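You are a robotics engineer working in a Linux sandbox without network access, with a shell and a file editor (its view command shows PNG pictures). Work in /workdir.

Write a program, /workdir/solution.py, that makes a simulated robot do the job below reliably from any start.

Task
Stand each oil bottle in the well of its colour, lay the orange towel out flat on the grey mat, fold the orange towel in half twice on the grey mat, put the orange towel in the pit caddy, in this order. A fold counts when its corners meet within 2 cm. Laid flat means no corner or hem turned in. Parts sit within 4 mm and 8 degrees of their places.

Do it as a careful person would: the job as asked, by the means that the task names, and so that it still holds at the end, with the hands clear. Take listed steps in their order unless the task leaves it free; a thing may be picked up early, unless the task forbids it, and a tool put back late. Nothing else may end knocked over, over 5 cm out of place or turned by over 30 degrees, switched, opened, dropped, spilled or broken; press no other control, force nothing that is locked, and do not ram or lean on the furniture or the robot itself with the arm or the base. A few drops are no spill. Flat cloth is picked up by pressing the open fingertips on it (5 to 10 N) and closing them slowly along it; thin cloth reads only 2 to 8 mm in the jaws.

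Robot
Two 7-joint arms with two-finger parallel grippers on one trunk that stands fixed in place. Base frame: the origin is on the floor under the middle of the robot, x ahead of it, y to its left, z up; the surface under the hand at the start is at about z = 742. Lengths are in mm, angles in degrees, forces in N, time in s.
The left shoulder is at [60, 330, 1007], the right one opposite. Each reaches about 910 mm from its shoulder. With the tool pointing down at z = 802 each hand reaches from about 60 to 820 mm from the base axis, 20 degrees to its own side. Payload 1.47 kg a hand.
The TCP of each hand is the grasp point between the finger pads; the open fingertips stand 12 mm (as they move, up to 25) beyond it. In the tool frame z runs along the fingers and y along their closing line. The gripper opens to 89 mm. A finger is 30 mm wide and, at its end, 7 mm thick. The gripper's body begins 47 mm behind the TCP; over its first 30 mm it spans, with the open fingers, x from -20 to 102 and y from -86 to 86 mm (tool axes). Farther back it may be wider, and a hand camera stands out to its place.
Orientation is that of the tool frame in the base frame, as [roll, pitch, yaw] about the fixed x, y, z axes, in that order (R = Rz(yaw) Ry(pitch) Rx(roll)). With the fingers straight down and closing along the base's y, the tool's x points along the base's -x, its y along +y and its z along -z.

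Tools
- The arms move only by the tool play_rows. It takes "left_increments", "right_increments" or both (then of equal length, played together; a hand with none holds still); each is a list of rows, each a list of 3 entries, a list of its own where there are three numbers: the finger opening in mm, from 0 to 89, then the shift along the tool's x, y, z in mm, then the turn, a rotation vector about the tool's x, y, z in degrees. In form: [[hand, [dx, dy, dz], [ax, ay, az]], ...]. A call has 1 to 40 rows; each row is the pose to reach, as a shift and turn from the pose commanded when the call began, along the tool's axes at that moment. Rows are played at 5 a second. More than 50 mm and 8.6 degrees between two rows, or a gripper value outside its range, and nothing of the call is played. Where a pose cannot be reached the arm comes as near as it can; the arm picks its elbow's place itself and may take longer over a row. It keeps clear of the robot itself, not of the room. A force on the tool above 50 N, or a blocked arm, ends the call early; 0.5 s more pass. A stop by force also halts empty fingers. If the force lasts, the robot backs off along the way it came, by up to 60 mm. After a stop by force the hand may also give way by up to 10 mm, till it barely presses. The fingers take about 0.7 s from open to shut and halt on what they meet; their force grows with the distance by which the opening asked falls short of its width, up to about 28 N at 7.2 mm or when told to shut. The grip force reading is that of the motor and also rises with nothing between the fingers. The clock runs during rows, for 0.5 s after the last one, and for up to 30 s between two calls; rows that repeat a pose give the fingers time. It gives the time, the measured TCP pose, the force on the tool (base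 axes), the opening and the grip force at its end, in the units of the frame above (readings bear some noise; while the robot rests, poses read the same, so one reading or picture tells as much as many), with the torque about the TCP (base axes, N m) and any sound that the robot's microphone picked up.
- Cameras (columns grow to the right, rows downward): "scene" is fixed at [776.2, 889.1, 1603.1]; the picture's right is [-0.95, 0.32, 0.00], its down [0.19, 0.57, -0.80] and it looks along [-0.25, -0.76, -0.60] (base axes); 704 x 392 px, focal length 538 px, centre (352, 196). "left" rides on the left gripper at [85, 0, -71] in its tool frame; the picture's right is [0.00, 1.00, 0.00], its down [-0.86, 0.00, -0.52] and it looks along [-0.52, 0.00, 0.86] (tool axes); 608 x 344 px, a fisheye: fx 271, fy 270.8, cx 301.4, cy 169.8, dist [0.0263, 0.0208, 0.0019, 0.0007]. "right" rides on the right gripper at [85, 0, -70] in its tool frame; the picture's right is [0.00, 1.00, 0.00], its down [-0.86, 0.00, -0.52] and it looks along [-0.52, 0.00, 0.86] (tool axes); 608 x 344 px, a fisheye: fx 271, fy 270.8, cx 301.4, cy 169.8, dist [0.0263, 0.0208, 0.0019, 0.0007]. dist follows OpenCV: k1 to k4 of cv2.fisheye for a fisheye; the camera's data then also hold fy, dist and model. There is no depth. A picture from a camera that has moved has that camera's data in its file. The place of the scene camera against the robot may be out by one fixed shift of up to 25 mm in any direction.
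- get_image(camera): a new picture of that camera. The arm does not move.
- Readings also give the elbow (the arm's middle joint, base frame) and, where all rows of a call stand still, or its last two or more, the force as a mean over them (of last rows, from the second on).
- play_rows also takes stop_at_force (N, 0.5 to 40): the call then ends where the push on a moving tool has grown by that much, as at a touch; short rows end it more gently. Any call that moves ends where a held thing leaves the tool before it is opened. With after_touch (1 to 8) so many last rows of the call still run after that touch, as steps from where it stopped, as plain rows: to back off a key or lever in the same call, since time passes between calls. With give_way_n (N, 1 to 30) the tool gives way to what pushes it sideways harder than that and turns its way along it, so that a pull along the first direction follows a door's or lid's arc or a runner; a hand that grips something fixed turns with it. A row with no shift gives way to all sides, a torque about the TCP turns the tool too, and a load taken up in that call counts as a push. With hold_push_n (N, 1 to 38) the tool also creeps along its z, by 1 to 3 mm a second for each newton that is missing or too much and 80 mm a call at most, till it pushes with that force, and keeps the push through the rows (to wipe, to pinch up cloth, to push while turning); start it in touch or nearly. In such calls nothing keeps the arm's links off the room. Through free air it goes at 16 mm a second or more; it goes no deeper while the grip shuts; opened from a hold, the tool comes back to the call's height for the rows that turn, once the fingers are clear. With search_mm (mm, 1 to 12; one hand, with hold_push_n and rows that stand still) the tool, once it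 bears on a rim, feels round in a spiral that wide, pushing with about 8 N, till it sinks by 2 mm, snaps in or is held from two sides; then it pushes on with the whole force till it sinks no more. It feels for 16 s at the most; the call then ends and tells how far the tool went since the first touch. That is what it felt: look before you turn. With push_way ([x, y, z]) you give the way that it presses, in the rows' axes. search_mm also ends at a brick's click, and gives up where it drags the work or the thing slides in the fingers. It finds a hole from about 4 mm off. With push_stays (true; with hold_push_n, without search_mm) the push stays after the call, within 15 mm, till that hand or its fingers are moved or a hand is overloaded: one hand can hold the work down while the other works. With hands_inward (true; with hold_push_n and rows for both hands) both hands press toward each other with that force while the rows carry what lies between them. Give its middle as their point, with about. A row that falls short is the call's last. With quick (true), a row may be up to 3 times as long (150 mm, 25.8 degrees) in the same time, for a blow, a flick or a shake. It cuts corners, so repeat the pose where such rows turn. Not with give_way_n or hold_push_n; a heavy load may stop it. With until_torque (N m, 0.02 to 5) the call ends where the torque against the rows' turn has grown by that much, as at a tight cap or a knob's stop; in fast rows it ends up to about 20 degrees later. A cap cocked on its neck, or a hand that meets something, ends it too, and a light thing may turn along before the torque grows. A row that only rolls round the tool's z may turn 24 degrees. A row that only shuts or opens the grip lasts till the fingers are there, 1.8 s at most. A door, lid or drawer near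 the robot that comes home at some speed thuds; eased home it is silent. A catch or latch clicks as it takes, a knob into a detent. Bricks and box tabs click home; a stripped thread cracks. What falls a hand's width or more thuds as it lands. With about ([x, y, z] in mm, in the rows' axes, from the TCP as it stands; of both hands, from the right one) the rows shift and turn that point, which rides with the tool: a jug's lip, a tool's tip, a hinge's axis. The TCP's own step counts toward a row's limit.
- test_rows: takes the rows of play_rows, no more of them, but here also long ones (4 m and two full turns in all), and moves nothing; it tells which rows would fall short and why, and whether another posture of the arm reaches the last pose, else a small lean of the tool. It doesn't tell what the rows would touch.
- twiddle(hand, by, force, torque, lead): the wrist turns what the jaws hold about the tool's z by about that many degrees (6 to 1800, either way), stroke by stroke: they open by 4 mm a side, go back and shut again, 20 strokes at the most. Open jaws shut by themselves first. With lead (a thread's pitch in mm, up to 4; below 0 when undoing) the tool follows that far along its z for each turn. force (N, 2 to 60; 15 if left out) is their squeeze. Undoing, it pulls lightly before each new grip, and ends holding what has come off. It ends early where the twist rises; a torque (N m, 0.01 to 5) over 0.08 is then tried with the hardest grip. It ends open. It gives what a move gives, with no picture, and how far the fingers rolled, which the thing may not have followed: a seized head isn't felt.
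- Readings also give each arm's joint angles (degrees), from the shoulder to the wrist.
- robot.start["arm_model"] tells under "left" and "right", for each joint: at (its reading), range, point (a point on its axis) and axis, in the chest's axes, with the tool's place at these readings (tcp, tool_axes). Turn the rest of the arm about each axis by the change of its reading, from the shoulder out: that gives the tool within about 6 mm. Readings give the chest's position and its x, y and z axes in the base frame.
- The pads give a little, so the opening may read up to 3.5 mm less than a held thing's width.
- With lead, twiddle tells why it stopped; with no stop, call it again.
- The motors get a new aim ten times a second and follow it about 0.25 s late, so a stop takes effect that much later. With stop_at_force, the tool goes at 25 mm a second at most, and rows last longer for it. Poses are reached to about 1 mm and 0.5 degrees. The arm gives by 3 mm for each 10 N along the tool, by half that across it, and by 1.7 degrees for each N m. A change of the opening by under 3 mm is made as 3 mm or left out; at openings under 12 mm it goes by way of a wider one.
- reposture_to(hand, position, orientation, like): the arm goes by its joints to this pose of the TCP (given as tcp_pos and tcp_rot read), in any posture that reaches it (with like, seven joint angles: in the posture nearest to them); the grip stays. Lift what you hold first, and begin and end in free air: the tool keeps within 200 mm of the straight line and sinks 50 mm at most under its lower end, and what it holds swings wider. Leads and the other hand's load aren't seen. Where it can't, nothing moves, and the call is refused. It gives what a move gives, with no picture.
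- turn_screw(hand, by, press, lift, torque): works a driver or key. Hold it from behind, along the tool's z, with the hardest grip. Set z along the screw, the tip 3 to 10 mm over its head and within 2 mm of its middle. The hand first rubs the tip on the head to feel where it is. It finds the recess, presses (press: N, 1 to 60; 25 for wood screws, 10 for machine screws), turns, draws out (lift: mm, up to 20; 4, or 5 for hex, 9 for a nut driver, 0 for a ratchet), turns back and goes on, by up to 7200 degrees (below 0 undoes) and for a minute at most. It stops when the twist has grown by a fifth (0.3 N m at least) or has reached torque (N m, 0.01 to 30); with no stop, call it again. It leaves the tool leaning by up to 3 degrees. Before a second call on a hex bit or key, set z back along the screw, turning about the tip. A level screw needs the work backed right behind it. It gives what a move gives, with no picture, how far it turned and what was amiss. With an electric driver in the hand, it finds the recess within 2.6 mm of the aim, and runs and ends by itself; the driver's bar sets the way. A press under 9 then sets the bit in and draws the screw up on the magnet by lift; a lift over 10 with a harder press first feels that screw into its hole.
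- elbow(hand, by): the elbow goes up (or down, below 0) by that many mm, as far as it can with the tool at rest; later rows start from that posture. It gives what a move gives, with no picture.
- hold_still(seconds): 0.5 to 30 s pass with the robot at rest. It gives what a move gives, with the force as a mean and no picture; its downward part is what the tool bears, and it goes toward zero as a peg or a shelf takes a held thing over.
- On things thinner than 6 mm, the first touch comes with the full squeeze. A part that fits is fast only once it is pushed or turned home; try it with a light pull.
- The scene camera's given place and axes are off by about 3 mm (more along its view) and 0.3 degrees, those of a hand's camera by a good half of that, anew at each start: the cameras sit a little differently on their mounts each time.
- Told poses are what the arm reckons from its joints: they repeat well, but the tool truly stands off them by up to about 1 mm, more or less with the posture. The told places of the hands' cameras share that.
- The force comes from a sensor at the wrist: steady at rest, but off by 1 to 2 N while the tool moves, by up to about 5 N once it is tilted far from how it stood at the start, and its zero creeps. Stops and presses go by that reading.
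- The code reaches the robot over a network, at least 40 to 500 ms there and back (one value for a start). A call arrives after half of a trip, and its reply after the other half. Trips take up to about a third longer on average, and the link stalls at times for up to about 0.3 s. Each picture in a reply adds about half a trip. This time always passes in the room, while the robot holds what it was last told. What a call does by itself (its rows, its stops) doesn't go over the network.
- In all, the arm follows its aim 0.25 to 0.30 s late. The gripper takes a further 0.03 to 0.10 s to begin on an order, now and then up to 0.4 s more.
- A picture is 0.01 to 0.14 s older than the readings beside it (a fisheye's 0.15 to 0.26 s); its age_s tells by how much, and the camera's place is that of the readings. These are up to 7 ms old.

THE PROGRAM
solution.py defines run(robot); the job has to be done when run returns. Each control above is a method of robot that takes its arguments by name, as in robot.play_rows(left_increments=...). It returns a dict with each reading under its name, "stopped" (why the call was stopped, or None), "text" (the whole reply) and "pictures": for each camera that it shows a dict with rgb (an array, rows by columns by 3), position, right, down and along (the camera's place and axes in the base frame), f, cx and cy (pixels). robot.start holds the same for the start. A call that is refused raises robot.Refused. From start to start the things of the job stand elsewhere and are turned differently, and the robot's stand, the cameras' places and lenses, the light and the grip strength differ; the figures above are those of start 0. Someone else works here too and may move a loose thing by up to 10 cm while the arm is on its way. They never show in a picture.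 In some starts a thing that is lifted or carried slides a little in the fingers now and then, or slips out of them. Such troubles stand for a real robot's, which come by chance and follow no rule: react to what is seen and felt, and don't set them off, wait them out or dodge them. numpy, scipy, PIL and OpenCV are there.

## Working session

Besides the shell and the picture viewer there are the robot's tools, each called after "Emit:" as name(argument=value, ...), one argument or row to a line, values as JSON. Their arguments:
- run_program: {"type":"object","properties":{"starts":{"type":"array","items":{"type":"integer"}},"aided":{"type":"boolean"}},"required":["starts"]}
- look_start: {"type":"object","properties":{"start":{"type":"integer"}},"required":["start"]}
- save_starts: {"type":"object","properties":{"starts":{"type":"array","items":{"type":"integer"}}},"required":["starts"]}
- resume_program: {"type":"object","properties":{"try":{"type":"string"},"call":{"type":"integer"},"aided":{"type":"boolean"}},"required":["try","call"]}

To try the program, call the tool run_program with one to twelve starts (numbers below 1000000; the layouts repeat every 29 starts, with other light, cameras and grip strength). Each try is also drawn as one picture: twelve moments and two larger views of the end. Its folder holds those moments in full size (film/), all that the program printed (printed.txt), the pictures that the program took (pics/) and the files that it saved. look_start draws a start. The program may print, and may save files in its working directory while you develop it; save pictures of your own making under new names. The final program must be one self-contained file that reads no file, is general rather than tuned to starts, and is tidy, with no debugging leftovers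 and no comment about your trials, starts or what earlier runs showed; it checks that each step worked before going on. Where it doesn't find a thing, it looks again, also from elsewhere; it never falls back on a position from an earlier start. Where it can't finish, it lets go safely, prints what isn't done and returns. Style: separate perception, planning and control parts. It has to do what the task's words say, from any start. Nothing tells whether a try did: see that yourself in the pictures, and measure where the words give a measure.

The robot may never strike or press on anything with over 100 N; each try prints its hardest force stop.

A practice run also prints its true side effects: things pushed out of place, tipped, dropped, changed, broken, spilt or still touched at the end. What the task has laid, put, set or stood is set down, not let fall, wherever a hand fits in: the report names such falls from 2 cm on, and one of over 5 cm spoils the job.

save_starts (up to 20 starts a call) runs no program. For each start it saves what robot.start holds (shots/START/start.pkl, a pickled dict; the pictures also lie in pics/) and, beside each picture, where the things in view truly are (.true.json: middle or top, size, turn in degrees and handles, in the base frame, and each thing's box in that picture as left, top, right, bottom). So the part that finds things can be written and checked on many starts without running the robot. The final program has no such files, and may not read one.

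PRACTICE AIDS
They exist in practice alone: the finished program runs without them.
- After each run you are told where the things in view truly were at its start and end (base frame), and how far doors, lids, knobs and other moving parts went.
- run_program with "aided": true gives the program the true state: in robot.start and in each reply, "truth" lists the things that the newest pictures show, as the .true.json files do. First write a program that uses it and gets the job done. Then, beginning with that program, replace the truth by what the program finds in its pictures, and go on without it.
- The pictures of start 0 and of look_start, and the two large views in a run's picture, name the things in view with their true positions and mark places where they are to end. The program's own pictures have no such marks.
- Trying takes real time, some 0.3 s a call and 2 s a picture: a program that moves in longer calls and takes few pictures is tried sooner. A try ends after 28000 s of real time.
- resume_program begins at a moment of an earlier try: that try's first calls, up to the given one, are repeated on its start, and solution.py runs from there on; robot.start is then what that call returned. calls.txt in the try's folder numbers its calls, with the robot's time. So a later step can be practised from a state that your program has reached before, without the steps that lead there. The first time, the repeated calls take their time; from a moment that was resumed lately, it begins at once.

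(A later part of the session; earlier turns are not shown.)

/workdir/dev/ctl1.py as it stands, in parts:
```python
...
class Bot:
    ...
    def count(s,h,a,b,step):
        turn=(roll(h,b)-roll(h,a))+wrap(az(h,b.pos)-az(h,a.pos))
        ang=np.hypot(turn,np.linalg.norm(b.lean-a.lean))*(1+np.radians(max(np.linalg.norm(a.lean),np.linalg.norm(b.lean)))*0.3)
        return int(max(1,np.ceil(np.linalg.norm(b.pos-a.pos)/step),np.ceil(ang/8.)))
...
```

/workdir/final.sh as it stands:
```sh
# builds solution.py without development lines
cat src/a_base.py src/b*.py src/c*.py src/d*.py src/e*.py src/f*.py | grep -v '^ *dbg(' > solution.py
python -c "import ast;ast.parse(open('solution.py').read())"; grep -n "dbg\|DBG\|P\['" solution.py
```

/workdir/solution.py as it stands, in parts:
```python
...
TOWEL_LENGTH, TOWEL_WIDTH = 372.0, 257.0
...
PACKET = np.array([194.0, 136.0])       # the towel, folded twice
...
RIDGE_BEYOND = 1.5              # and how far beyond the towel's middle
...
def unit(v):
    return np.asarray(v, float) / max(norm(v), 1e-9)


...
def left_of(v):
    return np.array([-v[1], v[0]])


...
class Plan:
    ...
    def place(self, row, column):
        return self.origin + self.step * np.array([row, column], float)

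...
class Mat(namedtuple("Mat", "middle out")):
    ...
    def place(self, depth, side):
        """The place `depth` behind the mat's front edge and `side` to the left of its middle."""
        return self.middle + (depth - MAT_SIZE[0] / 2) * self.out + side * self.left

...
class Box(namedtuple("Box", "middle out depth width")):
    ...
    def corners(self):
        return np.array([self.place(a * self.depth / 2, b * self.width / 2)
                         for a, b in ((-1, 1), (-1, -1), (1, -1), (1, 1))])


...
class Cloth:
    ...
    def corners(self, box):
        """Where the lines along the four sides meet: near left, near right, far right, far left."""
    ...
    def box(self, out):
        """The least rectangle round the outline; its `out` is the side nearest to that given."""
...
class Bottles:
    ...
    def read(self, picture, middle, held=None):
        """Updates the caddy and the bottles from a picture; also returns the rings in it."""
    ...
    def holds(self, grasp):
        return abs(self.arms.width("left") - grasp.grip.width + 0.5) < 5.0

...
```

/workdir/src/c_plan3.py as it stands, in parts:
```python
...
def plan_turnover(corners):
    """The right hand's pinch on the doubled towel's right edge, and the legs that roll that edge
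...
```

```bash
cd /workdir && awk 'length>122{print FILENAME":"FNR": "$0}' src/*.py; python - <<'EOF'
import re
s=open('/workdir/solution.py').read()
for m in re.finditer(r'\n{4,}',s): print(repr(s[m.start()-80:m.end()+60]))
EOF
sed -n 75,256p src/b_see.py
```

```text
src/c_plan2.py:292:     stops = [(first - 25.0, CARRY), (first - 25.0, min(touch + 45.0, CARRY)), (first, touch + 10.0), (first + 0.55 * travel, half),
src/c_plan2.py:317:              (mat.place(100.0, middle + 160.0 * toward), TABLE + 95.0), (mat.place(100.0, middle + 170.0 * toward), TABLE + 25.0)]
src/c_plan3.py:16:     middle, across = corners.mean(0) + RIDGE_BEYOND * box.out, unit(3.0 * unit(corners[3] - corners[2]) + left_of(box.out))
src/c_plan3.py:37:     for depth, z, share in ((200.0, 198.0, 1.0), (160.0, 153.0, 1.0), (100.0, 98.0, 0.7), (20.0, 25.0, 0.2), (0.0, 8.0, 0.0)):
src/c_plan3.py:108:         pinch, legs = plan_turnover(Box(mat.place(far - PACKET[0] / 2, side), mat.out, PACKET[0], TOWEL_WIDTH + 6.0).corners)
src/c_plan3.py:122:     """Legs of the left hand, which holds the packet near a corner, between that corner's place and the packet's middle."""
src/c_plan3.py:129:     return over_packet(grip, out, turn, ((10.0, 70.0, 19.0), (50.0, 135.0, 14.0), (110.0, 240.0, 0.0), (110.0, 335.0, 0.0)))
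src/c_plan3.py:134:     return over_packet(grip, out, turn, ((110.0, 335.0, 0.0), (125.0, 202.0, 0.0), (122.0, 177.0, 0.0), (88.0, 120.0, 0.0),
'middle\n        raise GiveUp("the towel\'s corners could not be brought together")\n\n\n\ndef clear_hands(arms):\n    """Lowers whatever the hands stil'
    """Averages over a ring, or over its arc within `span` of a heading."""
    size = int(np.ceil(outer / step)) + 1
    x, y = np.mgrid[-size:size + 1, -size:size + 1] * step
    r = np.hypot(x, y)
    kernel = np.clip((outer - r) / step + 0.5, 0, 1) * np.clip((r - inner) / step + 0.5, 0, 1)
    kernel *= np.abs(wrap(np.degrees(np.arctan2(y, x)) - facing)) <= span
    return np.float32(kernel / kernel.sum())


def fit_circle(plan, layer, near, slack, high, low, facing=0.0, span=180.0):
    """The centre round which a layer is high between one pair of radii and low between another,
    and by how much."""
    fit = (cv2.filter2D(layer, -1, band_kernel(plan.step, *high, facing, span))
           - cv2.filter2D(layer, -1, band_kernel(plan.step, *low, facing, span)))
    fit[np.linalg.norm(plan.xy - near, axis=2) > slack] = -1.0
    weight = np.maximum(fit - 0.93 * fit.max(), 0)
    if not weight.any():
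        return near, 0.0
    return (plan.xy * weight[..., None]).sum((0, 1)) / weight.sum(), float(fit.max())


def centre_ring(picture, xy):
    """The exact middle of a bright ring round a dark hole that lies near xy."""
    plan = Plan(picture, xy, 24.0, RIM, 0.4)
    value = np.minimum(plan.value, np.percentile(plan.at(plan.value, xy + circle(15.3)), 60))
    return fit_circle(plan, value, xy, 5.0, (14.0, 16.6), (10.0, 12.6))[0]


def miss_of_foot(picture, foot, well, colour):
    """How far a held bottle, just over its well, has to move to line up with it.

    Its foot and the ring are measured in one picture, so the camera's own errors cancel.
    """
    facing = heading(picture["position"][:2] - well)
    plan = Plan(picture, foot, 30.0, foot[2], 0.3)
    white = plan.rgb.min(2)
    white = np.minimum(white / max(np.median(plan.at(white, foot[:2] + circle(5.0))), 0.05), 0.8)
    foot, edge = fit_circle(plan, white, foot[:2], 10.0, (11.5, 13.0), (13.0, 14.5), facing, 75.0)
    plan = Plan(picture, well, 28.0, RIM, 0.3)
    paint = np.float32(plan.saturation * plan.value * (np.abs(wrap(plan.hue - HUES[colour])) < 25))
    ring, clear = fit_circle(plan, paint, well, 6.0, (15.2, 17.0), (17.0, 18.8), facing, 70.0)
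    if edge < 0.15:
        return None
    dbg('   foot',r1(foot),'ring',r1(ring-well),round(edge,2),round(clear,2))
    return (ring if clear > 0.03 else well) - foot + FOOT_HIDDEN * way(facing + 180.0)


def find_rings(picture, middle, half):
    """Empty wells. A ring that glare has bleached comes without a colour."""
    plan = Plan(picture, middle, half, RIM, 1.25)
    shade = np.log(plan.value + 0.04)
    arcs = np.sort([cv2.filter2D(shade, -1, band_kernel(plan.step, 14.0, 16.6, facing, 22.5))
                    for facing in range(0, 360, 45)], axis=0)
    contrast = arcs[:3].mean(0) - cv2.filter2D(shade, -1, band_kernel(plan.step, -1.0, 11.5))
    contrast *= cv2.erode(np.uint8(plan.seen), plan.disc(12.0))
    peaks = (contrast > 0.6) & (contrast == cv2.dilate(contrast, plan.disc(14.0)))
    masks = {colour: plan.coloured(colour) for colour in HUES}
    rings = []
    for xy in plan.xy[peaks][np.argsort(-contrast[peaks])][:12]:
        xy = centre_ring(picture, xy)
        share = {c: plan.at(mask, xy + circle(15.3)).mean() for c, mask in masks.items()}
        colour = max(share, key=share.get)
        rings.append(Ring(xy, colour if share[colour] > 0.35 else None))
    return rings


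def find_standing(picture, middle, half):
    """Places of upright bottles by colour: a coloured cap on a white shoulder."""
    plan = Plan(picture, middle, half, FLOOR + CAP_HEIGHT, 0.8)
    found = {}
    for colour in HUES:
        mask = cv2.morphologyEx(np.uint8(plan.coloured(colour)), cv2.MORPH_CLOSE, plan.disc(1.0))
        _, gaps, stats, _ = cv2.connectedComponentsWithStats(1 - mask)
        mask[stats[gaps, cv2.CC_STAT_AREA] * plan.step ** 2 < 110.0] = 1        # glare on the cap
        mask = cv2.morphologyEx(mask, cv2.MORPH_OPEN, plan.disc(5.5))
        count, labels, stats, _ = cv2.connectedComponentsWithStats(mask)
        palest = 0.33
        for label in range(1, count):
            if not 170 < stats[label, cv2.CC_STAT_AREA] * plan.step ** 2 < 480:
                continue
            depth = cv2.distanceTransform(np.uint8(labels == label), cv2.DIST_L2, 5)
            depth = cv2.GaussianBlur(depth, (0, 0), 1.5)
            xy = plan.xy[depth > 0.85 * depth.max()].mean(0)
            facing = heading(picture["position"][:2] - xy)
            shoulder = [[*(xy + 12.0 * way(facing + a)), FLOOR + z]
                        for a in (-40, -20, 0, 20, 40) for z in (58.0, 63.0)]
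            rgb, _ = sample(picture, np.array([shoulder]))
            tint = np.median(1 - rgb.min(2) / (rgb.max(2) + 1e-3))
            bright = np.median(rgb.max(2)) > 0.5 * plan.at(plan.value, xy + circle(5.0, 8)).mean()
            if tint < palest and bright and plan.at(plan.seen, xy + circle(11.0)).mean() > 0.8:
                palest, found[colour] = tint, xy
    return found


class Caddy(namedtuple("Caddy", "middle row side order")):
    """`middle` is the middle well, `row` the direction in which the wells follow `order`,
    and `side` says whether the tray lies to the left (1) or right (-1) of that direction."""

    @property
    def inward(self):
        return self.side * left_of(self.row)

    @property
    def tray(self):
        return self.middle + WELLS_TO_TRAY * self.inward

    def well(self, colour):
        return self.middle + (self.order.index(colour) - 2) * WELL_PITCH * self.row

    def outline(self, margin=0.0):
        centre = self.middle + WELLS_TO_MIDDLE * self.inward
        long, short = np.array(CADDY_SIZE) / 2 + margin
        return np.array([centre + a * long * self.inward + b * short * self.row
                         for a, b in ((-1, -1), (-1, 1), (1, 1), (1, -1))])

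    def distance(self, xy):
        """How far a place lies outside the caddy; below 0 inside it."""
        return -cv2.pointPolygonTest(np.float32(self.outline()), (float(xy[0]), float(xy[1])), True)


def fit_row(places, indices):
    """Middle and direction of the row of wells through places with known numbers."""
    places, along = np.array(places), (np.array(indices) - 2.0) * WELL_PITCH
    row = unit((along - along.mean()) @ (places - places.mean(0)))
    return places.mean(0) - along.mean() * row, row


def find_row(rings):
    """Five rings in a row at the wells' pitch, in their order."""
    for first, last in combinations(rings, 2):
        if abs(norm(last.xy - first.xy) - 4 * WELL_PITCH) < 7:
            wanted = np.linspace(first.xy, last.xy, 5)
            row = [min(rings, key=lambda ring: norm(ring.xy - xy)) for xy in wanted]
            if all(norm(ring.xy - xy) < 3.5 for ring, xy in zip(row, wanted)):
                return row
    return None


def read_caddy(picture, row):
    """The caddy from its five empty wells; None if their colours can't be told."""
    named = [ring.colour for ring in row if ring.colour]
    if len(set(named)) < max(4, len(named)):
        return None
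    spare = [colour for colour in HUES if colour not in named]
    order = tuple(ring.colour or spare[0] for ring in row)
    middle, direction = fit_row([ring.xy for ring in row], range(5))
    plan = Plan(picture, middle, 280.0, RIM - 10, 2.0)

    def wall_brightness(caddy):
        corners = caddy.outline(-3.0)
        walls = np.concatenate([np.linspace(corners[a], corners[b], 30)[6:]
                                for a, b in ((0, 3), (1, 2))])
        seen = plan.at(plan.seen, walls) > 0.9
        return np.median(plan.at(plan.value, walls)[seen]) if seen.sum() > 8 else 1.0

    return min((Caddy(middle, direction, side, order) for side in (1, -1)), key=wall_brightness)


def refit_caddy(caddy, rings, bottles):
    """A known caddy's new place, from its empty wells and the bottles in the others."""
    marks = [(ring.xy, ring.colour) for ring in rings] + [(xy, c) for c, xy in bottles.items()]
    named = [(xy, caddy.order.index(colour)) for xy, colour in marks if colour]
    trials = [caddy]
    for (a, i), (b, j) in combinations(named, 2):
        if i != j and abs(norm(a - b) - abs(i - j) * WELL_PITCH) < 5:
            middle, row = fit_row([a, b], [i, j])
            trials.append(caddy._replace(middle=middle, row=row))
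    best = []
    for trial in trials:
        hits = {}
        for xy, colour in marks:
            for index, name in enumerate(caddy.order):
                if colour in (name, None) and norm(xy - trial.well(name)) < 5:
                    hits.setdefault(index, xy)
        if len(hits) > len(best):
            best = hits
    if len(best) < 3:
        return None
    middle, row = fit_row(list(best.values()), list(best))
    return caddy._replace(middle=middle, row=row)
```

```bash
cd /workdir && python - <<'EOF'
def sub(f,a,b):
    f='/workdir/'+f; s=open(f).read(); assert s.count(a)==1,(f,a,s.count(a)); open(f,'w').write(s.replace(a,b))
sub('src/c_plan2.py','''(first, touch + 10.0), (first + 0.55 * travel, half),
             (depth,''','''(first, touch + 10.0),
             (first + 0.55 * travel, half), (depth,''')
sub('src/c_plan2.py','''TABLE + 95.0), (mat.place(100.0, middle + 170.0''','''TABLE + 95.0),
             (mat.place(100.0, middle + 170.0''')
sub('src/c_plan3.py','''    middle, across = corners.mean(0) + RIDGE_BEYOND * box.out, unit(3.0 * unit(corners[3] - corners[2]) + left_of(box.out))
''','''    middle = corners.mean(0) + RIDGE_BEYOND * box.out
    across = unit(3.0 * unit(corners[3] - corners[2]) + left_of(box.out))
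''')
sub('src/c_plan3.py','''(100.0, 98.0, 0.7), (20.0, 25.0, 0.2)''','''(100.0, 98.0, 0.7),
                            (20.0, 25.0, 0.2)''')
sub('src/c_plan3.py','''        pinch, legs = plan_turnover(Box(mat.place(far - PACKET[0] / 2, side), mat.out, PACKET[0], TOWEL_WIDTH + 6.0).corners)
''','''        doubled = Box(mat.place(far - PACKET[0] / 2, side), mat.out, PACKET[0], TOWEL_WIDTH + 6.0)
        pinch, legs = plan_turnover(doubled.corners)
''')
sub('src/c_plan3.py','''"""Legs of the left hand, which holds the packet near a corner, between that corner's place and the packet's middle."""''','''"""Legs of the left hand between the packet's middle and the place of the corner that it holds."""''')
sub('src/c_plan3.py','''(110.0, 240.0, 0.0), (110.0, 335.0, 0.0)))''','''(110.0, 240.0, 0.0),
                                         (110.0, 335.0, 0.0)))''')
sub('src/c_plan3.py','''(122.0, 177.0, 0.0), (88.0, 120.0, 0.0),
                                         (45.0''','''(122.0, 177.0, 0.0),
                                         (88.0, 120.0, 0.0), (45.0''')
s=open('/workdir/src/e_towel.py').read().rstrip('\n')+'\n'; open('/workdir/src/e_towel.py','w').write(s)
s=open('/workdir/src/f_run.py').read().strip('\n'); open('/workdir/src/f_run.py','w').write('\n\n'+s+'\n')
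EOF
sh final.sh; python -c "
import re;s=open('/workdir/solution.py').read();print(len(re.findall(r'\n{4,}',s)),max(map(len,s.splitlines())))
import solution"; cp solution.py cand2.py; rm -rf src_bak9; cp -r src src_bak9
```

```text
0 122
```

Emit:
run_program(
  starts=[975704,501331,841955,820767,218954,555555,751518,965163,971199,281741,140375,380369],
  aided=false,
)

```text
start 975704: the program ran to its end; ended at 1186 s after 577 calls; force stops 0; side effects: none; picture: runs/091_start975704/film.png
truly, at the start (base frame, mm): pit caddy middle [612.0, 76.0, 761.0], turned -104.0 degrees; green capped oil middle [548.0, 34.0, 793.0], turned -104.0 degrees; yellow capped oil middle [575.0, 143.0, 792.0], turned -104.0 degrees; red capped oil middle [603.0, 50.0, 793.0], turned -104.0 degrees; blue capped oil middle [561.0, 89.0, 792.0], turned -104.0 degrees; purple capped oil middle [617.0, 104.0, 792.0], turned -104.0 degrees; orange towel middle [299.0, 170.0, 761.0], its own corners [[310.0, 162.0, 743.0], [404.0, 188.0, 754.0], [360.0, 228.0, 771.0], [285.0, 30.0, 743.0]], 27% lying open; grey mat top [515.0, -255.0, 741.0], turned 90.0 degrees; pit caddy top [631.0, 72.0, 745.0], turned 76.0 degrees; brown spares carton right bottom flap middle [549.0, 465.0, 744.0], turned to -0.0 degrees (shut 90.0, open 0.0); red tape gun middle [674.0, 302.0, 769.0], turned 10.0 degrees
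truly, at the end (base frame, mm): pit caddy middle [612.0, 76.0, 761.0], turned -104.0 degrees; green capped oil middle [517.0, 172.0, 792.0], turned -103.0 degrees; yellow capped oil middle [510.0, 139.0, 792.0], turned -103.0 degrees; red capped oil middle [502.0, 104.0, 792.0], turned -97.0 degrees; blue capped oil middle [492.0, 69.0, 792.0], turned -94.0 degrees; purple capped oil middle [485.0, 35.0, 793.0], turned -104.0 degrees; orange towel middle [631.0, 77.0, 758.0], its own corners [[733.0, 120.0, 757.0], [733.0, 109.0, 751.0], [726.0, 112.0, 747.0], [728.0, 104.0, 775.0]], 27% lying open; grey mat top [515.0, -255.0, 741.0], turned 90.0 degrees; pit caddy top [631.0, 72.0, 745.0], turned 76.0 degrees; brown spares carton right bottom flap middle [549.0, 465.0, 744.0], turned to -0.0 degrees (shut 90.0, open 0.0); brown spares carton back bottom flap middle [545.0, 495.0, 751.0], turned to 0.0 degrees (shut 90.0, open 0.0); folded club t-shirt middle [395.0, -605.0, 771.0], turned -89.0 degrees; brown spares carton right wall middle [632.0, 465.0, 744.0], turned to 2.0 degrees (shut 90.0, open 0.0); brown spares carton back wall middle [632.0, 495.0, 751.0], turned to 178.0 degrees (shut 90.0, open 0.0); folded club t-shirt middle [405.0, -600.0, 750.0], turned -91.0 degrees; red tape gun middle [674.0, 302.0, 769.0], turned 10.0 degrees
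truly, parts that move: brown spares carton right bottom flap turns from 90 (shut) to 0 (open) degrees: -0 at the start, -0 to -0 on the way, -0 at the end; brown spares carton back bottom flap turns from 90 (shut) to 0 (open) degrees: 0 at the start, 0 to 0 on the way, 0 at the end; brown spares carton right wall turns from 90 (shut) to 0 (open) degrees: 2 at the start, 2 to 2 on the way, 2 at the end; brown spares carton back wall turns from 90 (shut) to 0 (open) degrees: 178 at the start, 178 to 178 on the way, 178 at the end; brown spares carton back top flap turns from 90 (shut) to 0 (open) degrees: 0 at the start, 0 to 0 on the way, 0 at the end; brown spares carton front bottom flap turns from 90 (shut) to 0 (open) degrees: 0 at the start, 0 to 0 on the way, 0 at the end; brown spares carton right top flap turns from 90 (shut) to 0 (open) degrees: -0 at the start, -0 to -0 on the way, -0 at the end

start 501331: the program ran to its end; ended at 525 s after 290 calls; force stops 0; side effects: none; picture: runs/091_start501331/film.png
truly, at the start (base frame, mm): pit caddy middle [716.0, 80.0, 761.0], turned -100.0 degrees; green capped oil middle [655.0, 34.0, 793.0], turned -100.0 degrees; yellow capped oil middle [674.0, 144.0, 792.0], turned -100.0 degrees; red capped oil middle [709.0, 53.0, 793.0], turned -100.0 degrees; blue capped oil middle [664.0, 89.0, 792.0], turned -100.0 degrees; purple capped oil middle [719.0, 108.0, 792.0], turned -100.0 degrees; orange towel middle [318.0, 158.0, 761.0], its own corners [[328.0, 154.0, 743.0], [415.0, 205.0, 757.0], [381.0, 230.0, 794.0], [320.0, 6.0, 751.0]], 27% lying open; grey mat top [515.0, -255.0, 741.0], turned 90.0 degrees; pit caddy top [735.0, 76.0, 745.0], turned 80.0 degrees; red tape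 gun middle [674.0, 302.0, 769.0], turned 10.0 degrees; brown spares carton right bottom flap middle [549.0, 465.0, 744.0], turned to -0.0 degrees (shut 90.0, open 0.0); brown spares carton right wall middle [632.0, 465.0, 744.0], turned to 2.0 degrees (shut 90.0, open 0.0); brown spares carton back bottom flap middle [545.0, 495.0, 751.0], turned to 0.0 degrees (shut 90.0, open 0.0); brown spares carton back wall middle [632.0, 495.0, 751.0], turned to 178.0 degrees (shut 90.0, open 0.0); brown spares carton back top flap middle [718.0, 495.0, 751.0], turned to 0.0 degrees (shut 90.0, open 0.0)
truly, at the end (base frame, mm): pit caddy middle [716.0, 80.0, 761.0], turned -100.0 degrees; green capped oil middle [616.0, 170.0, 792.0], turned -101.0 degrees; yellow capped oil middle [610.0, 135.0, 792.0], turned -100.0 degrees; red capped oil middle [603.0, 100.0, 792.0], turned -177.0 degrees; blue capped oil middle [597.0, 65.0, 792.0], turned -100.0 degrees; purple capped oil middle [590.0, 30.0, 793.0], turned -101.0 degrees; orange towel middle [736.0, 81.0, 758.0], its own corners [[833.0, 133.0, 756.0], [833.0, 135.0, 750.0], [825.0, 124.0, 747.0], [829.0, 121.0, 771.0]], 26% lying open; grey mat top [515.0, -255.0, 741.0], turned 90.0 degrees; pit caddy top [735.0, 76.0, 745.0], turned 80.0 degrees; brown spares carton right bottom flap middle [549.0, 465.0, 744.0], turned to -0.0 degrees (shut 90.0, open 0.0); brown spares carton back bottom flap middle [545.0, 495.0, 751.0], turned to 0.0 degrees (shut 90.0, open 0.0); folded club t-shirt middle [395.0, -605.0, 771.0], turned -89.0 degrees; brown spares carton right wall middle [632.0, 465.0, 744.0], turned to 2.0 degrees (shut 90.0, open 0.0); brown spares carton back wall middle [632.0, 495.0, 751.0], turned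 to 178.0 degrees (shut 90.0, open 0.0); folded club t-shirt middle [405.0, -600.0, 750.0], turned -91.0 degrees; red tape gun middle [674.0, 302.0, 769.0], turned 10.0 degrees
truly, parts that move: brown spares carton right bottom flap turns from 90 (shut) to 0 (open) degrees: -0 at the start, -0 to -0 on the way, -0 at the end; brown spares carton right wall turns from 90 (shut) to 0 (open) degrees: 2 at the start, 2 to 2 on the way, 2 at the end; brown spares carton back bottom flap turns from 90 (shut) to 0 (open) degrees: 0 at the start, 0 to 0 on the way, 0 at the end; brown spares carton back wall turns from 90 (shut) to 0 (open) degrees: 178 at the start, 178 to 178 on the way, 178 at the end; brown spares carton back top flap turns from 90 (shut) to 0 (open) degrees: 0 at the start, 0 to 0 on the way, 0 at the end; brown spares carton left bottom flap turns from 90 (shut) to 0 (open) degrees: 0 at the start, 0 to 0 on the way, 0 at the end; brown spares carton front bottom flap turns from 90 (shut) to 0 (open) degrees: 0 at the start, 0 to 0 on the way, 0 at the end; brown spares carton right top flap turns from 90 (shut) to 0 (open) degrees: -0 at the start, -0 to -0 on the way, -0 at the end

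start 841955: the program ran to its end; ended at 978 s after 510 calls; force stops 0; side effects: none; picture: runs/091_start841955/film.png
truly, at the start (base frame, mm): pit caddy middle [672.0, 86.0, 760.0], turned -92.0 degrees; green capped oil middle [618.0, 31.0, 791.0], turned -92.0 degrees; yellow capped oil middle [621.0, 143.0, 791.0], turned -92.0 degrees; red capped oil middle [669.0, 58.0, 791.0], turned -92.0 degrees; blue capped oil middle [620.0, 87.0, 791.0], turned -92.0 degrees; purple capped oil middle [670.0, 114.0, 791.0], turned -92.0 degrees; orange towel middle [297.0, 151.0, 760.0], its own corners [[326.0, 100.0, 743.0], [367.0, 228.0, 747.0], [297.0, 242.0, 751.0], [388.0, 66.0, 743.0]], 29% lying open; grey mat top [465.0, -255.0, 741.0], turned 90.0 degrees; pit caddy top [692.0, 85.0, 744.0], turned 88.0 degrees; red tape gun middle [624.0, 302.0, 769.0], turned 10.0 degrees; brown spares carton right bottom flap middle [499.0, 465.0, 744.0], turned to -0.0 degrees (shut 90.0, open 0.0); brown spares carton back bottom flap middle [495.0, 495.0, 751.0], turned to 0.0 degrees (shut 90.0, open 0.0); brown spares carton right wall middle [582.0, 465.0, 744.0], turned to 2.0 degrees (shut 90.0, open 0.0); brown spares carton back wall middle [582.0, 495.0, 751.0], turned to 178.0 degrees (shut 90.0, open 0.0)
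truly, at the end (base frame, mm): pit caddy middle [672.0, 86.0, 760.0], turned -92.0 degrees; green capped oil middle [560.0, 161.0, 791.0], turned -92.0 degrees; yellow capped oil middle [559.0, 125.0, 791.0], turned -92.0 degrees; red capped oil middle [557.0, 89.0, 791.0], turned -92.0 degrees; blue capped oil middle [557.0, 53.0, 791.0], turned -92.0 degrees; purple capped oil middle [555.0, 18.0, 791.0], turned -92.0 degrees; orange towel middle [691.0, 86.0, 756.0], its own corners [[776.0, 140.0, 747.0], [775.0, 142.0, 768.0], [778.0, 156.0, 760.0], [784.0, 147.0, 752.0]], 27% lying open; grey mat top [465.0, -255.0, 741.0], turned 90.0 degrees; pit caddy top [692.0, 85.0, 744.0], turned 88.0 degrees; brown spares carton right bottom flap middle [499.0, 465.0, 744.0], turned to -0.0 degrees (shut 90.0, open 0.0); brown spares carton back bottom flap middle [495.0, 495.0, 751.0], turned to 0.0 degrees (shut 90.0, open 0.0); brown spares carton right wall middle [582.0, 465.0, 744.0], turned to 2.0 degrees (shut 90.0, open 0.0); brown spares carton back wall middle [582.0, 495.0, 751.0], turned to 178.0 degrees (shut 90.0, open 0.0); red tape gun middle [624.0, 302.0, 769.0], turned 10.0 degrees; folded club t-shirt middle [345.0, -605.0, 771.0], turned -89.0 degrees; folded club t-shirt middle [355.0, -601.0, 750.0], turned -91.0 degrees
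truly, parts that move: brown spares carton right bottom flap turns from 90 (shut) to 0 (open) degrees: -0 at the start, -0 to -0 on the way, -0 at the end; brown spares carton back bottom flap turns from 90 (shut) to 0 (open) degrees: 0 at the start, 0 to 0 on the way, 0 at the end; brown spares carton right wall turns from 90 (shut) to 0 (open) degrees: 2 at the start, 2 to 2 on the way, 2 at the end; brown spares carton back wall turns from 90 (shut) to 0 (open) degrees: 178 at the start, 178 to 178 on the way, 178 at the end; brown spares carton back top flap turns from 90 (shut) to 0 (open) degrees: 0 at the start, 0 to 0 on the way, 0 at the end; brown spares carton front bottom flap turns from 90 (shut) to 0 (open) degrees: 0 at the start, 0 to 0 on the way, 0 at the end; brown spares carton right top flap turns from 90 (shut) to 0 (open) degrees: -0 at the start, -0 to -0 on the way, -0 at the end; brown spares carton left bottom flap turns from 90 (shut) to 0 (open) degrees: 0 at the start, 0 to 0 on the way, 0 at the end

start 820767: the program ran to its end; ended at 3160 s after 1907 calls; force stops 0; side effects: none; picture: runs/091_start820767/film.png
truly, at the start (base frame, mm): pit caddy middle [707.0, 249.0, 760.0], turned -87.0 degrees; green capped oil middle [658.0, 191.0, 791.0], turned -87.0 degrees; yellow capped oil middle [653.0, 303.0, 791.0], turned -87.0 degrees; red capped oil middle [707.0, 221.0, 791.0], turned -87.0 degrees; blue capped oil middle [656.0, 247.0, 791.0], turned -87.0 degrees; purple capped oil middle [704.0, 277.0, 791.0], turned -87.0 degrees; orange towel middle [366.0, 283.0, 760.0], its own corners [[375.0, 234.0, 743.0], [443.0, 348.0, 747.0], [383.0, 374.0, 758.0], [446.0, 166.0, 744.0]], 28% lying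 open; grey mat top [565.0, -105.0, 741.0], turned 90.0 degrees; pit caddy top [727.0, 250.0, 744.0], turned 93.0 degrees; red tape gun middle [724.0, 452.0, 769.0], turned 10.0 degrees; brown spares carton right bottom flap middle [599.0, 615.0, 744.0], turned to -0.0 degrees (shut 90.0, open 0.0); brown spares carton back bottom flap middle [595.0, 645.0, 751.0], turned to 0.0 degrees (shut 90.0, open 0.0)
truly, at the end (base frame, mm): pit caddy middle [707.0, 249.0, 760.0], turned -87.0 degrees; green capped oil middle [591.0, 315.0, 791.0], turned -88.0 degrees; yellow capped oil middle [592.0, 280.0, 791.0], turned -88.0 degrees; red capped oil middle [593.0, 245.0, 791.0], turned -87.0 degrees; blue capped oil middle [595.0, 209.0, 791.0], turned -87.0 degrees; purple capped oil middle [596.0, 174.0, 791.0], turned -87.0 degrees; orange towel middle [733.0, 254.0, 758.0], its own corners [[811.0, 317.0, 764.0], [802.0, 316.0, 747.0], [810.0, 329.0, 748.0], [815.0, 320.0, 757.0]], 26% lying open; grey mat top [565.0, -105.0, 741.0], turned 90.0 degrees; pit caddy top [727.0, 250.0, 744.0], turned 93.0 degrees; folded club t-shirt middle [445.0, -455.0, 771.0], turned -89.0 degrees; folded club t-shirt middle [455.0, -450.0, 750.0], turned -91.0 degrees; red tape gun middle [724.0, 452.0, 769.0], turned 10.0 degrees; brown spares carton right bottom flap middle [599.0, 615.0, 744.0], turned to -0.0 degrees (shut 90.0, open 0.0); brown spares carton back bottom flap middle [595.0, 645.0, 751.0], turned to 0.0 degrees (shut 90.0, open 0.0); brown spares carton right wall middle [682.0, 615.0, 744.0], turned to 2.0 degrees (shut 90.0, open 0.0); brown spares carton back wall middle [682.0, 645.0, 751.0], turned to 178.0 degrees (shut 90.0, open 0.0)
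truly, parts that move: brown spares carton right bottom flap turns from 90 (shut) to 0 (open) degrees: -0 at the start, -0 to -0 on the way, -0 at the end; brown spares carton back bottom flap turns from 90 (shut) to 0 (open) degrees: 0 at the start, 0 to 0 on the way, 0 at the end; brown spares carton right wall turns from 90 (shut) to 0 (open) degrees: 2 at the start, 2 to 2 on the way, 2 at the end; brown spares carton back wall turns from 90 (shut) to 0 (open) degrees: 178 at the start, 178 to 178 on the way, 178 at the end; brown spares carton back top flap turns from 90 (shut) to 0 (open) degrees: 0 at the start, 0 to 0 on the way, 0 at the end; brown spares carton right top flap turns from 90 (shut) to 0 (open) degrees: -0 at the start, -0 to -0 on the way, -0 at the end

start 218954: the program ran to its end; ended at 1678 s after 882 calls; force stops 0; side effects: none; picture: runs/091_start218954/film.png
truly, at the start (base frame, mm): pit caddy middle [574.0, 115.0, 761.0], turned 172.0 degrees; green capped oil middle [526.0, 174.0, 792.0], turned 172.0 degrees; yellow capped oil middle [637.0, 159.0, 792.0], turned 172.0 degrees; red capped oil middle [547.0, 121.0, 793.0], turned 172.0 degrees; blue capped oil middle [582.0, 167.0, 792.0], turned 172.0 degrees; purple capped oil middle [602.0, 113.0, 793.0], turned 172.0 degrees; orange towel middle [283.0, 255.0, 756.0], its own corners [[301.0, 251.0, 743.0], [369.0, 317.0, 743.0], [319.0, 332.0, 784.0], [330.0, 103.0, 764.0]], 29% lying open; grey mat top [515.0, -155.0, 741.0], turned 90.0 degrees; pit caddy top [572.0, 95.0, 745.0], turned -8.0 degrees
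truly, at the end (base frame, mm): pit caddy middle [576.0, 118.0, 761.0], turned 170.0 degrees; green capped oil middle [664.0, 218.0, 792.0], turned 170.0 degrees; yellow capped oil middle [631.0, 224.0, 792.0], turned 170.0 degrees; red capped oil middle [596.0, 231.0, 792.0], turned 174.0 degrees; blue capped oil middle [560.0, 237.0, 792.0], turned 170.0 degrees; purple capped oil middle [525.0, 243.0, 792.0], turned 170.0 degrees; orange towel middle [587.0, 93.0, 760.0], its own corners [[634.0, -1.0, 759.0], [636.0, -3.0, 752.0], [633.0, 8.0, 749.0], [625.0, 1.0, 771.0]], 26% lying open; grey mat top [515.0, -155.0, 741.0], turned 90.0 degrees; pit caddy top [572.0, 98.0, 745.0], turned -10.0 degrees; folded club t-shirt middle [399.0, -513.0, 771.0], turned -84.0 degrees; folded club t-shirt middle [408.0, -503.0, 750.0], turned -89.0 degrees; red tape gun middle [674.0, 402.0, 769.0], turned 10.0 degrees; brown spares carton right bottom flap middle [549.0, 565.0, 744.0], turned to -0.0 degrees (shut 90.0, open 0.0); brown spares carton back bottom flap middle [545.0, 595.0, 751.0], turned to 0.0 degrees (shut 90.0, open 0.0); brown spares carton right wall middle [632.0, 565.0, 744.0], turned to 2.0 degrees (shut 90.0, open 0.0); brown spares carton back wall middle [632.0, 595.0, 751.0], turned to 178.0 degrees (shut 90.0, open 0.0)
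truly, parts that move: brown spares carton right bottom flap turns from 90 (shut) to 0 (open) degrees: -0 at the start, -0 to -0 on the way, -0 at the end; brown spares carton back bottom flap turns from 90 (shut) to 0 (open) degrees: 0 at the start, 0 to 0 on the way, 0 at the end; brown spares carton right wall turns from 90 (shut) to 0 (open) degrees: 2 at the start, 2 to 2 on the way, 2 at the end; brown spares carton back wall turns from 90 (shut) to 0 (open) degrees: 178 at the start, 178 to 178 on the way, 178 at the end; brown spares carton back top flap turns from 90 (shut) to 0 (open) degrees: 0 at the start, 0 to 0 on the way, 0 at the end; brown spares carton right top flap turns from 90 (shut) to 0 (open) degrees: -0 at the start, -0 to -0 on the way, -0 at the end

start 555555: the program ran to its end; ended at 3835 s after 1795 calls; force stops 3, the hardest at 50 N; side effects: none; picture: runs/091_start555555/film.png
truly, at the start (base frame, mm): pit caddy middle [576.0, 67.0, 761.0], turned 158.0 degrees; green capped oil middle [543.0, 136.0, 792.0], turned 158.0 degrees; yellow capped oil middle [647.0, 95.0, 793.0], turned 158.0 degrees; red capped oil middle [550.0, 79.0, 793.0], turned 158.0 degrees; blue capped oil middle [595.0, 115.0, 792.0], turned 158.0 degrees; purple capped oil middle [602.0, 59.0, 793.0], turned 158.0 degrees; orange towel middle [279.0, 206.0, 760.0], its own corners [[289.0, 156.0, 743.0], [356.0, 271.0, 748.0], [294.0, 303.0, 757.0], [359.0, 97.0, 743.0]], 28% lying open; grey mat top [465.0, -205.0, 741.0], turned 90.0 degrees; pit caddy top [568.0, 48.0, 745.0], turned -22.0 degrees; red tape gun middle [624.0, 352.0, 769.0], turned 10.0 degrees; brown spares carton right bottom flap middle [500.0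, 515.0, 744.0], turned to -0.0 degrees (shut 90.0, open 0.0)
truly, at the end (base frame, mm): pit caddy middle [576.0, 67.0, 761.0], turned 158.0 degrees; green capped oil middle [684.0, 147.0, 792.0], turned 159.0 degrees; yellow capped oil middle [651.0, 160.0, 792.0], turned 158.0 degrees; red capped oil middle [619.0, 173.0, 792.0], turned 159.0 degrees; blue capped oil middle [585.0, 187.0, 792.0], turned 158.0 degrees; purple capped oil middle [552.0, 199.0, 792.0], turned 158.0 degrees; orange towel middle [267.0, -231.0, 754.0], its own corners [[285.0, -292.0, 744.0], [195.0, -417.0, 743.0], [267.0, -58.0, 748.0], [227.0, -44.0, 751.0]], 45% lying open; grey mat top [465.0, -205.0, 741.0], turned 90.0 degrees; pit caddy top [568.0, 48.0, 745.0], turned -22.0 degrees; folded club t-shirt middle [358.0, -574.0, 771.0], turned -80.0 degrees; red tape gun middle [624.0, 352.0, 769.0], turned 10.0 degrees; folded club t-shirt middle [361.0, -556.0, 750.0], turned -87.0 degrees; brown spares carton right bottom flap middle [500.0, 515.0, 744.0], turned to -0.0 degrees (shut 90.0, open 0.0); brown spares carton right wall middle [582.0, 515.0, 744.0], turned to 2.0 degrees (shut 90.0, open 0.0); brown spares carton back bottom flap middle [496.0, 545.0, 751.0], turned to 0.0 degrees (shut 90.0, open 0.0); brown spares carton back wall middle [582.0, 545.0, 751.0], turned to 178.0 degrees (shut 90.0, open 0.0)
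truly, parts that move: brown spares carton right bottom flap turns from 90 (shut) to 0 (open) degrees: -0 at the start, -0 to -0 on the way, -0 at the end; brown spares carton right wall turns from 90 (shut) to 0 (open) degrees: 2 at the start, 2 to 2 on the way, 2 at the end; brown spares carton back bottom flap turns from 90 (shut) to 0 (open) degrees: 0 at the start, 0 to 0 on the way, 0 at the end; brown spares carton back wall turns from 90 (shut) to 0 (open) degrees: 178 at the start, 178 to 178 on the way, 178 at the end; brown spares carton back top flap turns from 90 (shut) to 0 (open) degrees: 0 at the start, 0 to 0 on the way, 0 at the end; brown spares carton front bottom flap turns from 90 (shut) to 0 (open) degrees: 0 at the start, 0 to 0 on the way, 0 at the end; brown spares carton right top flap turns from 90 (shut) to 0 (open) degrees: -0 at the start, -0 to -0 on the way, -0 at the end
Not done: laying the towel flat, folding it twice, putting it in the caddy (the towel could not be laid flat).

start 751518: the program ran to its end; ended at 2530 s after 1085 calls; force stops 0; side effects: none; picture: runs/091_start751518/film.png
truly, at the start (base frame, mm): pit caddy middle [643.0, -43.0, 761.0], turned -139.0 degrees; green capped oil middle [567.0, -40.0, 793.0], turned -139.0 degrees; yellow capped oil middle [651.0, 34.0, 792.0], turned -139.0 degrees; red capped oil middle [621.0, -59.0, 793.0], turned -139.0 degrees; blue capped oil middle [609.0, -3.0, 792.0], turned -139.0 degrees; purple capped oil middle [663.0, -22.0, 793.0], turned -139.0 degrees; orange towel middle [338.0, 22.0, 760.0], its own corners [[349.0, 4.0, 743.0], [429.0, 90.0, 749.0], [346.0, 116.0, 756.0], [374.0, -113.0, 744.0]], 28% lying open; grey mat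 top [515.0, -305.0, 741.0], turned 90.0 degrees; pit caddy top [656.0, -58.0, 745.0], turned 41.0 degrees; red tape gun middle [674.0, 252.0, 769.0], turned 10.0 degrees; brown spares carton right bottom flap middle [549.0, 415.0, 744.0], turned to -0.0 degrees (shut 90.0, open 0.0); brown spares carton back bottom flap middle [545.0, 445.0, 751.0], turned to 0.0 degrees (shut 90.0, open 0.0); brown spares carton right wall middle [632.0, 415.0, 744.0], turned to 2.0 degrees (shut 90.0, open 0.0); brown spares carton back wall middle [632.0, 445.0, 751.0], turned to 178.0 degrees (shut 90.0, open 0.0)
truly, at the end (base frame, mm): pit caddy middle [643.0, -43.0, 761.0], turned -139.0 degrees; green capped oil middle [621.0, 90.0, 792.0], turned -139.0 degrees; yellow capped oil middle [594.0, 67.0, 792.0], turned -139.0 degrees; red capped oil middle [568.0, 44.0, 792.0], turned -139.0 degrees; blue capped oil middle [542.0, 20.0, 792.0], turned -139.0 degrees; purple capped oil middle [514.0, -4.0, 792.0], turned -66.0 degrees; orange towel middle [667.0, -60.0, 759.0], its own corners [[772.0, -84.0, 749.0], [720.0, -72.0, 762.0], [765.0, -80.0, 773.0], [755.0, -92.0, 749.0]], 26% lying open; grey mat top [515.0, -305.0, 741.0], turned 90.0 degrees; pit caddy top [656.0, -58.0, 745.0], turned 41.0 degrees; brown spares carton back bottom flap middle [545.0, 445.0, 751.0], turned to 0.0 degrees (shut 90.0, open 0.0); brown spares carton right bottom flap middle [549.0, 415.0, 744.0], turned to -0.0 degrees (shut 90.0, open 0.0); brown spares carton back wall middle [632.0, 445.0, 751.0], turned to 178.0 degrees (shut 90.0, open 0.0); brown spares carton right wall middle [632.0, 415.0, 744.0], turned to 2.0 degrees (shut 90.0, open 0.0); folded club t-shirt middle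 [395.0, -655.0, 771.0], turned -89.0 degrees; folded club t-shirt middle [405.0, -650.0, 750.0], turned -91.0 degrees; red tape gun middle [674.0, 252.0, 769.0], turned 10.0 degrees
truly, parts that move: brown spares carton right bottom flap turns from 90 (shut) to 0 (open) degrees: -0 at the start, -0 to -0 on the way, -0 at the end; brown spares carton back bottom flap turns from 90 (shut) to 0 (open) degrees: 0 at the start, 0 to 0 on the way, 0 at the end; brown spares carton right wall turns from 90 (shut) to 0 (open) degrees: 2 at the start, 2 to 2 on the way, 2 at the end; brown spares carton back wall turns from 90 (shut) to 0 (open) degrees: 178 at the start, 178 to 178 on the way, 178 at the end; brown spares carton back top flap turns from 90 (shut) to 0 (open) degrees: 0 at the start, 0 to 0 on the way, 0 at the end; brown spares carton front bottom flap turns from 90 (shut) to 0 (open) degrees: 0 at the start, 0 to 0 on the way, 0 at the end; brown spares carton right top flap turns from 90 (shut) to 0 (open) degrees: -0 at the start, -0 to -0 on the way, -0 at the end; brown spares carton left bottom flap turns from 90 (shut) to 0 (open) degrees: 0 at the start, 0 to 0 on the way, 0 at the end

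start 965163: the program ran to its end; ended at 596 s after 336 calls; force stops 0; side effects: none; picture: runs/091_start965163/film.png
truly, at the start (base frame, mm): pit caddy middle [647.0, 188.0, 761.0], turned 9.0 degrees; green capped oil middle [710.0, 145.0, 793.0], turned 9.0 degrees; yellow capped oil middle [600.0, 128.0, 793.0], turned 9.0 degrees; red capped oil middle [675.0, 190.0, 793.0], turned 9.0 degrees; blue capped oil middle [655.0, 136.0, 793.0], turned 9.0 degrees; purple capped oil middle [619.0, 181.0, 793.0], turned 9.0 degrees; orange towel middle [390.0, 329.0, 763.0], its own corners [[399.0, 315.0, 743.0], [466.0, 399.0, 754.0], [402.0, 431.0, 782.0], [462.0, 246.0, 743.0]], 26% lying open; grey mat top [565.0, -105.0, 741.0], turned 90.0 degrees; pit caddy top [644.0, 207.0, 745.0], turned -171.0 degrees; red tape gun middle [724.0, 452.0, 769.0], turned 10.0 degrees; brown spares carton right bottom flap middle [599.0, 615.0, 744.0], turned to -0.0 degrees (shut 90.0, open 0.0); brown spares carton back bottom flap middle [595.0, 645.0, 751.0], turned to 0.0 degrees (shut 90.0, open 0.0); brown spares carton right wall middle [682.0, 615.0, 744.0], turned to 2.0 degrees (shut 90.0, open 0.0); brown spares carton back wall middle [682.0, 645.0, 751.0], turned to 178.0 degrees (shut 90.0, open 0.0)
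truly, at the end (base frame, mm): pit caddy middle [647.0, 187.0, 761.0], turned 9.0 degrees; green capped oil middle [593.0, 64.0, 793.0], turned 2.0 degrees; yellow capped oil middle [629.0, 69.0, 793.0], turned 9.0 degrees; red capped oil middle [664.0, 75.0, 793.0], turned 8.0 degrees; blue capped oil middle [699.0, 81.0, 793.0], turned 9.0 degrees; purple capped oil middle [734.0, 86.0, 793.0], turned 52.0 degrees; orange towel middle [641.0, 204.0, 757.0], its own corners [[570.0, 276.0, 766.0], [569.0, 279.0, 748.0], [555.0, 282.0, 752.0], [563.0, 279.0, 759.0]], 27% lying open; grey mat top [565.0, -105.0, 741.0], turned 90.0 degrees; pit caddy top [644.0, 207.0, 745.0], turned -171.0 degrees; folded club t-shirt middle [445.0, -455.0, 771.0], turned -89.0 degrees; folded club t-shirt middle [455.0, -450.0, 750.0], turned -91.0 degrees; red tape gun middle [724.0, 452.0, 769.0], turned 10.0 degrees; brown spares carton right bottom flap middle [599.0, 615.0, 744.0], turned to -0.0 degrees (shut 90.0, open 0.0); brown spares carton back bottom flap middle [595.0, 645.0, 751.0], turned to 0.0 degrees (shut 90.0, open 0.0); brown spares carton right wall middle [682.0, 615.0, 744.0], turned to 2.0 degrees (shut 90.0, open 0.0); brown spares carton back wall middle [682.0, 645.0, 751.0], turned to 178.0 degrees (shut 90.0, open 0.0)
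truly, parts that move: brown spares carton right bottom flap turns from 90 (shut) to 0 (open) degrees: -0 at the start, -0 to -0 on the way, -0 at the end; brown spares carton back bottom flap turns from 90 (shut) to 0 (open) degrees: 0 at the start, 0 to 0 on the way, 0 at the end; brown spares carton right wall turns from 90 (shut) to 0 (open) degrees: 2 at the start, 2 to 2 on the way, 2 at the end; brown spares carton back wall turns from 90 (shut) to 0 (open) degrees: 178 at the start, 178 to 178 on the way, 178 at the end

start 971199: the program ran to its end; ended at 1131 s after 578 calls; force stops 0; side effects: none; picture: runs/091_start971199/film.png
truly, at the start (base frame, mm): pit caddy middle [645.0, 30.0, 761.0], turned 76.0 degrees; green capped oil middle [709.0, 72.0, 792.0], turned 76.0 degrees; yellow capped oil middle [682.0, -37.0, 793.0], turned 76.0 degrees; red capped oil middle [653.0, 57.0, 792.0], turned 76.0 degrees; blue capped oil middle [695.0, 18.0, 793.0], turned 76.0 degrees; purple capped oil middle [640.0, 2.0, 793.0], turned 76.0 degrees; orange towel middle [337.0, 67.0, 762.0], its own corners [[342.0, 25.0, 743.0], [422.0, 111.0, 755.0], [384.0, 154.0, 772.0], [397.0, -41.0, 744.0]], 26% lying open; grey mat top [515.0, -255.0, 741.0], turned 90.0 degrees; pit caddy top [625.0, 34.0, 745.0], turned -104.0 degrees; red tape gun middle [674.0, 302.0, 769.0], turned 10.0 degrees; brown spares carton right bottom flap middle [549.0, 465.0, 744.0], turned to -0.0 degrees (shut 90.0, open 0.0); brown spares carton back bottom flap middle [545.0, 495.0, 751.0], turned to 0.0 degrees (shut 90.0, open 0.0); brown spares carton right wall middle [632.0, 465.0, 744.0], turned to 2.0 degrees (shut 90.0, open 0.0); brown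 spares carton back wall middle [632.0, 495.0, 751.0], turned to 178.0 degrees (shut 90.0, open 0.0); brown spares carton back top flap middle [718.0, 495.0, 751.0], turned to 0.0 degrees (shut 90.0, open 0.0)
truly, at the end (base frame, mm): pit caddy middle [645.0, 30.0, 761.0], turned 76.0 degrees; green capped oil middle [739.0, -65.0, 793.0], turned 86.0 degrees; yellow capped oil middle [747.0, -31.0, 793.0], turned 94.0 degrees; red capped oil middle [756.0, 4.0, 793.0], turned 88.0 degrees; blue capped oil middle [764.0, 38.0, 793.0], turned 90.0 degrees; purple capped oil middle [772.0, 73.0, 792.0], turned 93.0 degrees; orange towel middle [622.0, 28.0, 760.0], its own corners [[526.0, -20.0, 748.0], [523.0, -14.0, 756.0], [529.0, -5.0, 769.0], [539.0, -13.0, 750.0]], 26% lying open; grey mat top [515.0, -255.0, 741.0], turned 90.0 degrees; pit caddy top [625.0, 34.0, 745.0], turned -104.0 degrees; brown spares carton back bottom flap middle [545.0, 495.0, 751.0], turned to 0.0 degrees (shut 90.0, open 0.0); folded club t-shirt middle [395.0, -605.0, 771.0], turned -89.0 degrees; brown spares carton right wall middle [632.0, 465.0, 744.0], turned to 2.0 degrees (shut 90.0, open 0.0); brown spares carton back wall middle [632.0, 495.0, 751.0], turned to 178.0 degrees (shut 90.0, open 0.0); folded club t-shirt middle [405.0, -600.0, 750.0], turned -91.0 degrees; red tape gun middle [674.0, 302.0, 769.0], turned 10.0 degrees; brown spares carton back top flap middle [718.0, 495.0, 751.0], turned to 0.0 degrees (shut 90.0, open 0.0)
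truly, parts that move: brown spares carton right bottom flap turns from 90 (shut) to 0 (open) degrees: -0 at the start, -0 to -0 on the way, -0 at the end; brown spares carton back bottom flap turns from 90 (shut) to 0 (open) degrees: 0 at the start, 0 to 0 on the way, 0 at the end; brown spares carton right wall turns from 90 (shut) to 0 (open) degrees: 2 at the start, 2 to 2 on the way, 2 at the end; brown spares carton back wall turns from 90 (shut) to 0 (open) degrees: 178 at the start, 178 to 178 on the way, 178 at the end; brown spares carton back top flap turns from 90 (shut) to 0 (open) degrees: 0 at the start, 0 to 0 on the way, 0 at the end; brown spares carton front bottom flap turns from 90 (shut) to 0 (open) degrees: 0 at the start, 0 to 0 on the way, 0 at the end; brown spares carton right top flap turns from 90 (shut) to 0 (open) degrees: -0 at the start, -0 to -0 on the way, -0 at the end

start 281741: the program ran to its end; ended at 636 s after 363 calls; force stops 0; side effects: none; picture: runs/091_start281741/film.png
truly, at the start (base frame, mm): pit caddy middle [679.0, 182.0, 761.0], turned -75.0 degrees; green capped oil middle [643.0, 115.0, 793.0], turned -75.0 degrees; yellow capped oil middle [614.0, 223.0, 792.0], turned -75.0 degrees; red capped oil middle [684.0, 155.0, 793.0], turned -75.0 degrees; blue capped oil middle [628.0, 169.0, 793.0], turned -75.0 degrees; purple capped oil middle [670.0, 209.0, 792.0], turned -75.0 degrees; orange towel middle [347.0, 299.0, 761.0], its own corners [[356.0, 289.0, 743.0], [430.0, 367.0, 752.0], [374.0, 385.0, 769.0], [402.0, 175.0, 743.0]], 27% lying open; grey mat top [515.0, -105.0, 741.0], turned 90.0 degrees; pit caddy top [698.0, 187.0, 745.0], turned 105.0 degrees; red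 tape gun middle [674.0, 452.0, 769.0], turned 10.0 degrees; brown spares carton right bottom flap middle [550.0, 615.0, 744.0], turned to -0.0 degrees (shut 90.0, open 0.0); brown spares carton back bottom flap middle [546.0, 645.0, 751.0], turned to 0.0 degrees (shut 90.0, open 0.0); brown spares carton right wall middle [632.0, 615.0, 744.0], turned to 2.0 degrees (shut 90.0, open 0.0); brown spares carton back wall middle [632.0, 645.0, 751.0], turned to 178.0 degrees (shut 90.0, open 0.0); brown spares carton back top flap middle [718.0, 645.0, 751.0], turned to 0.0 degrees (shut 90.0, open 0.0)
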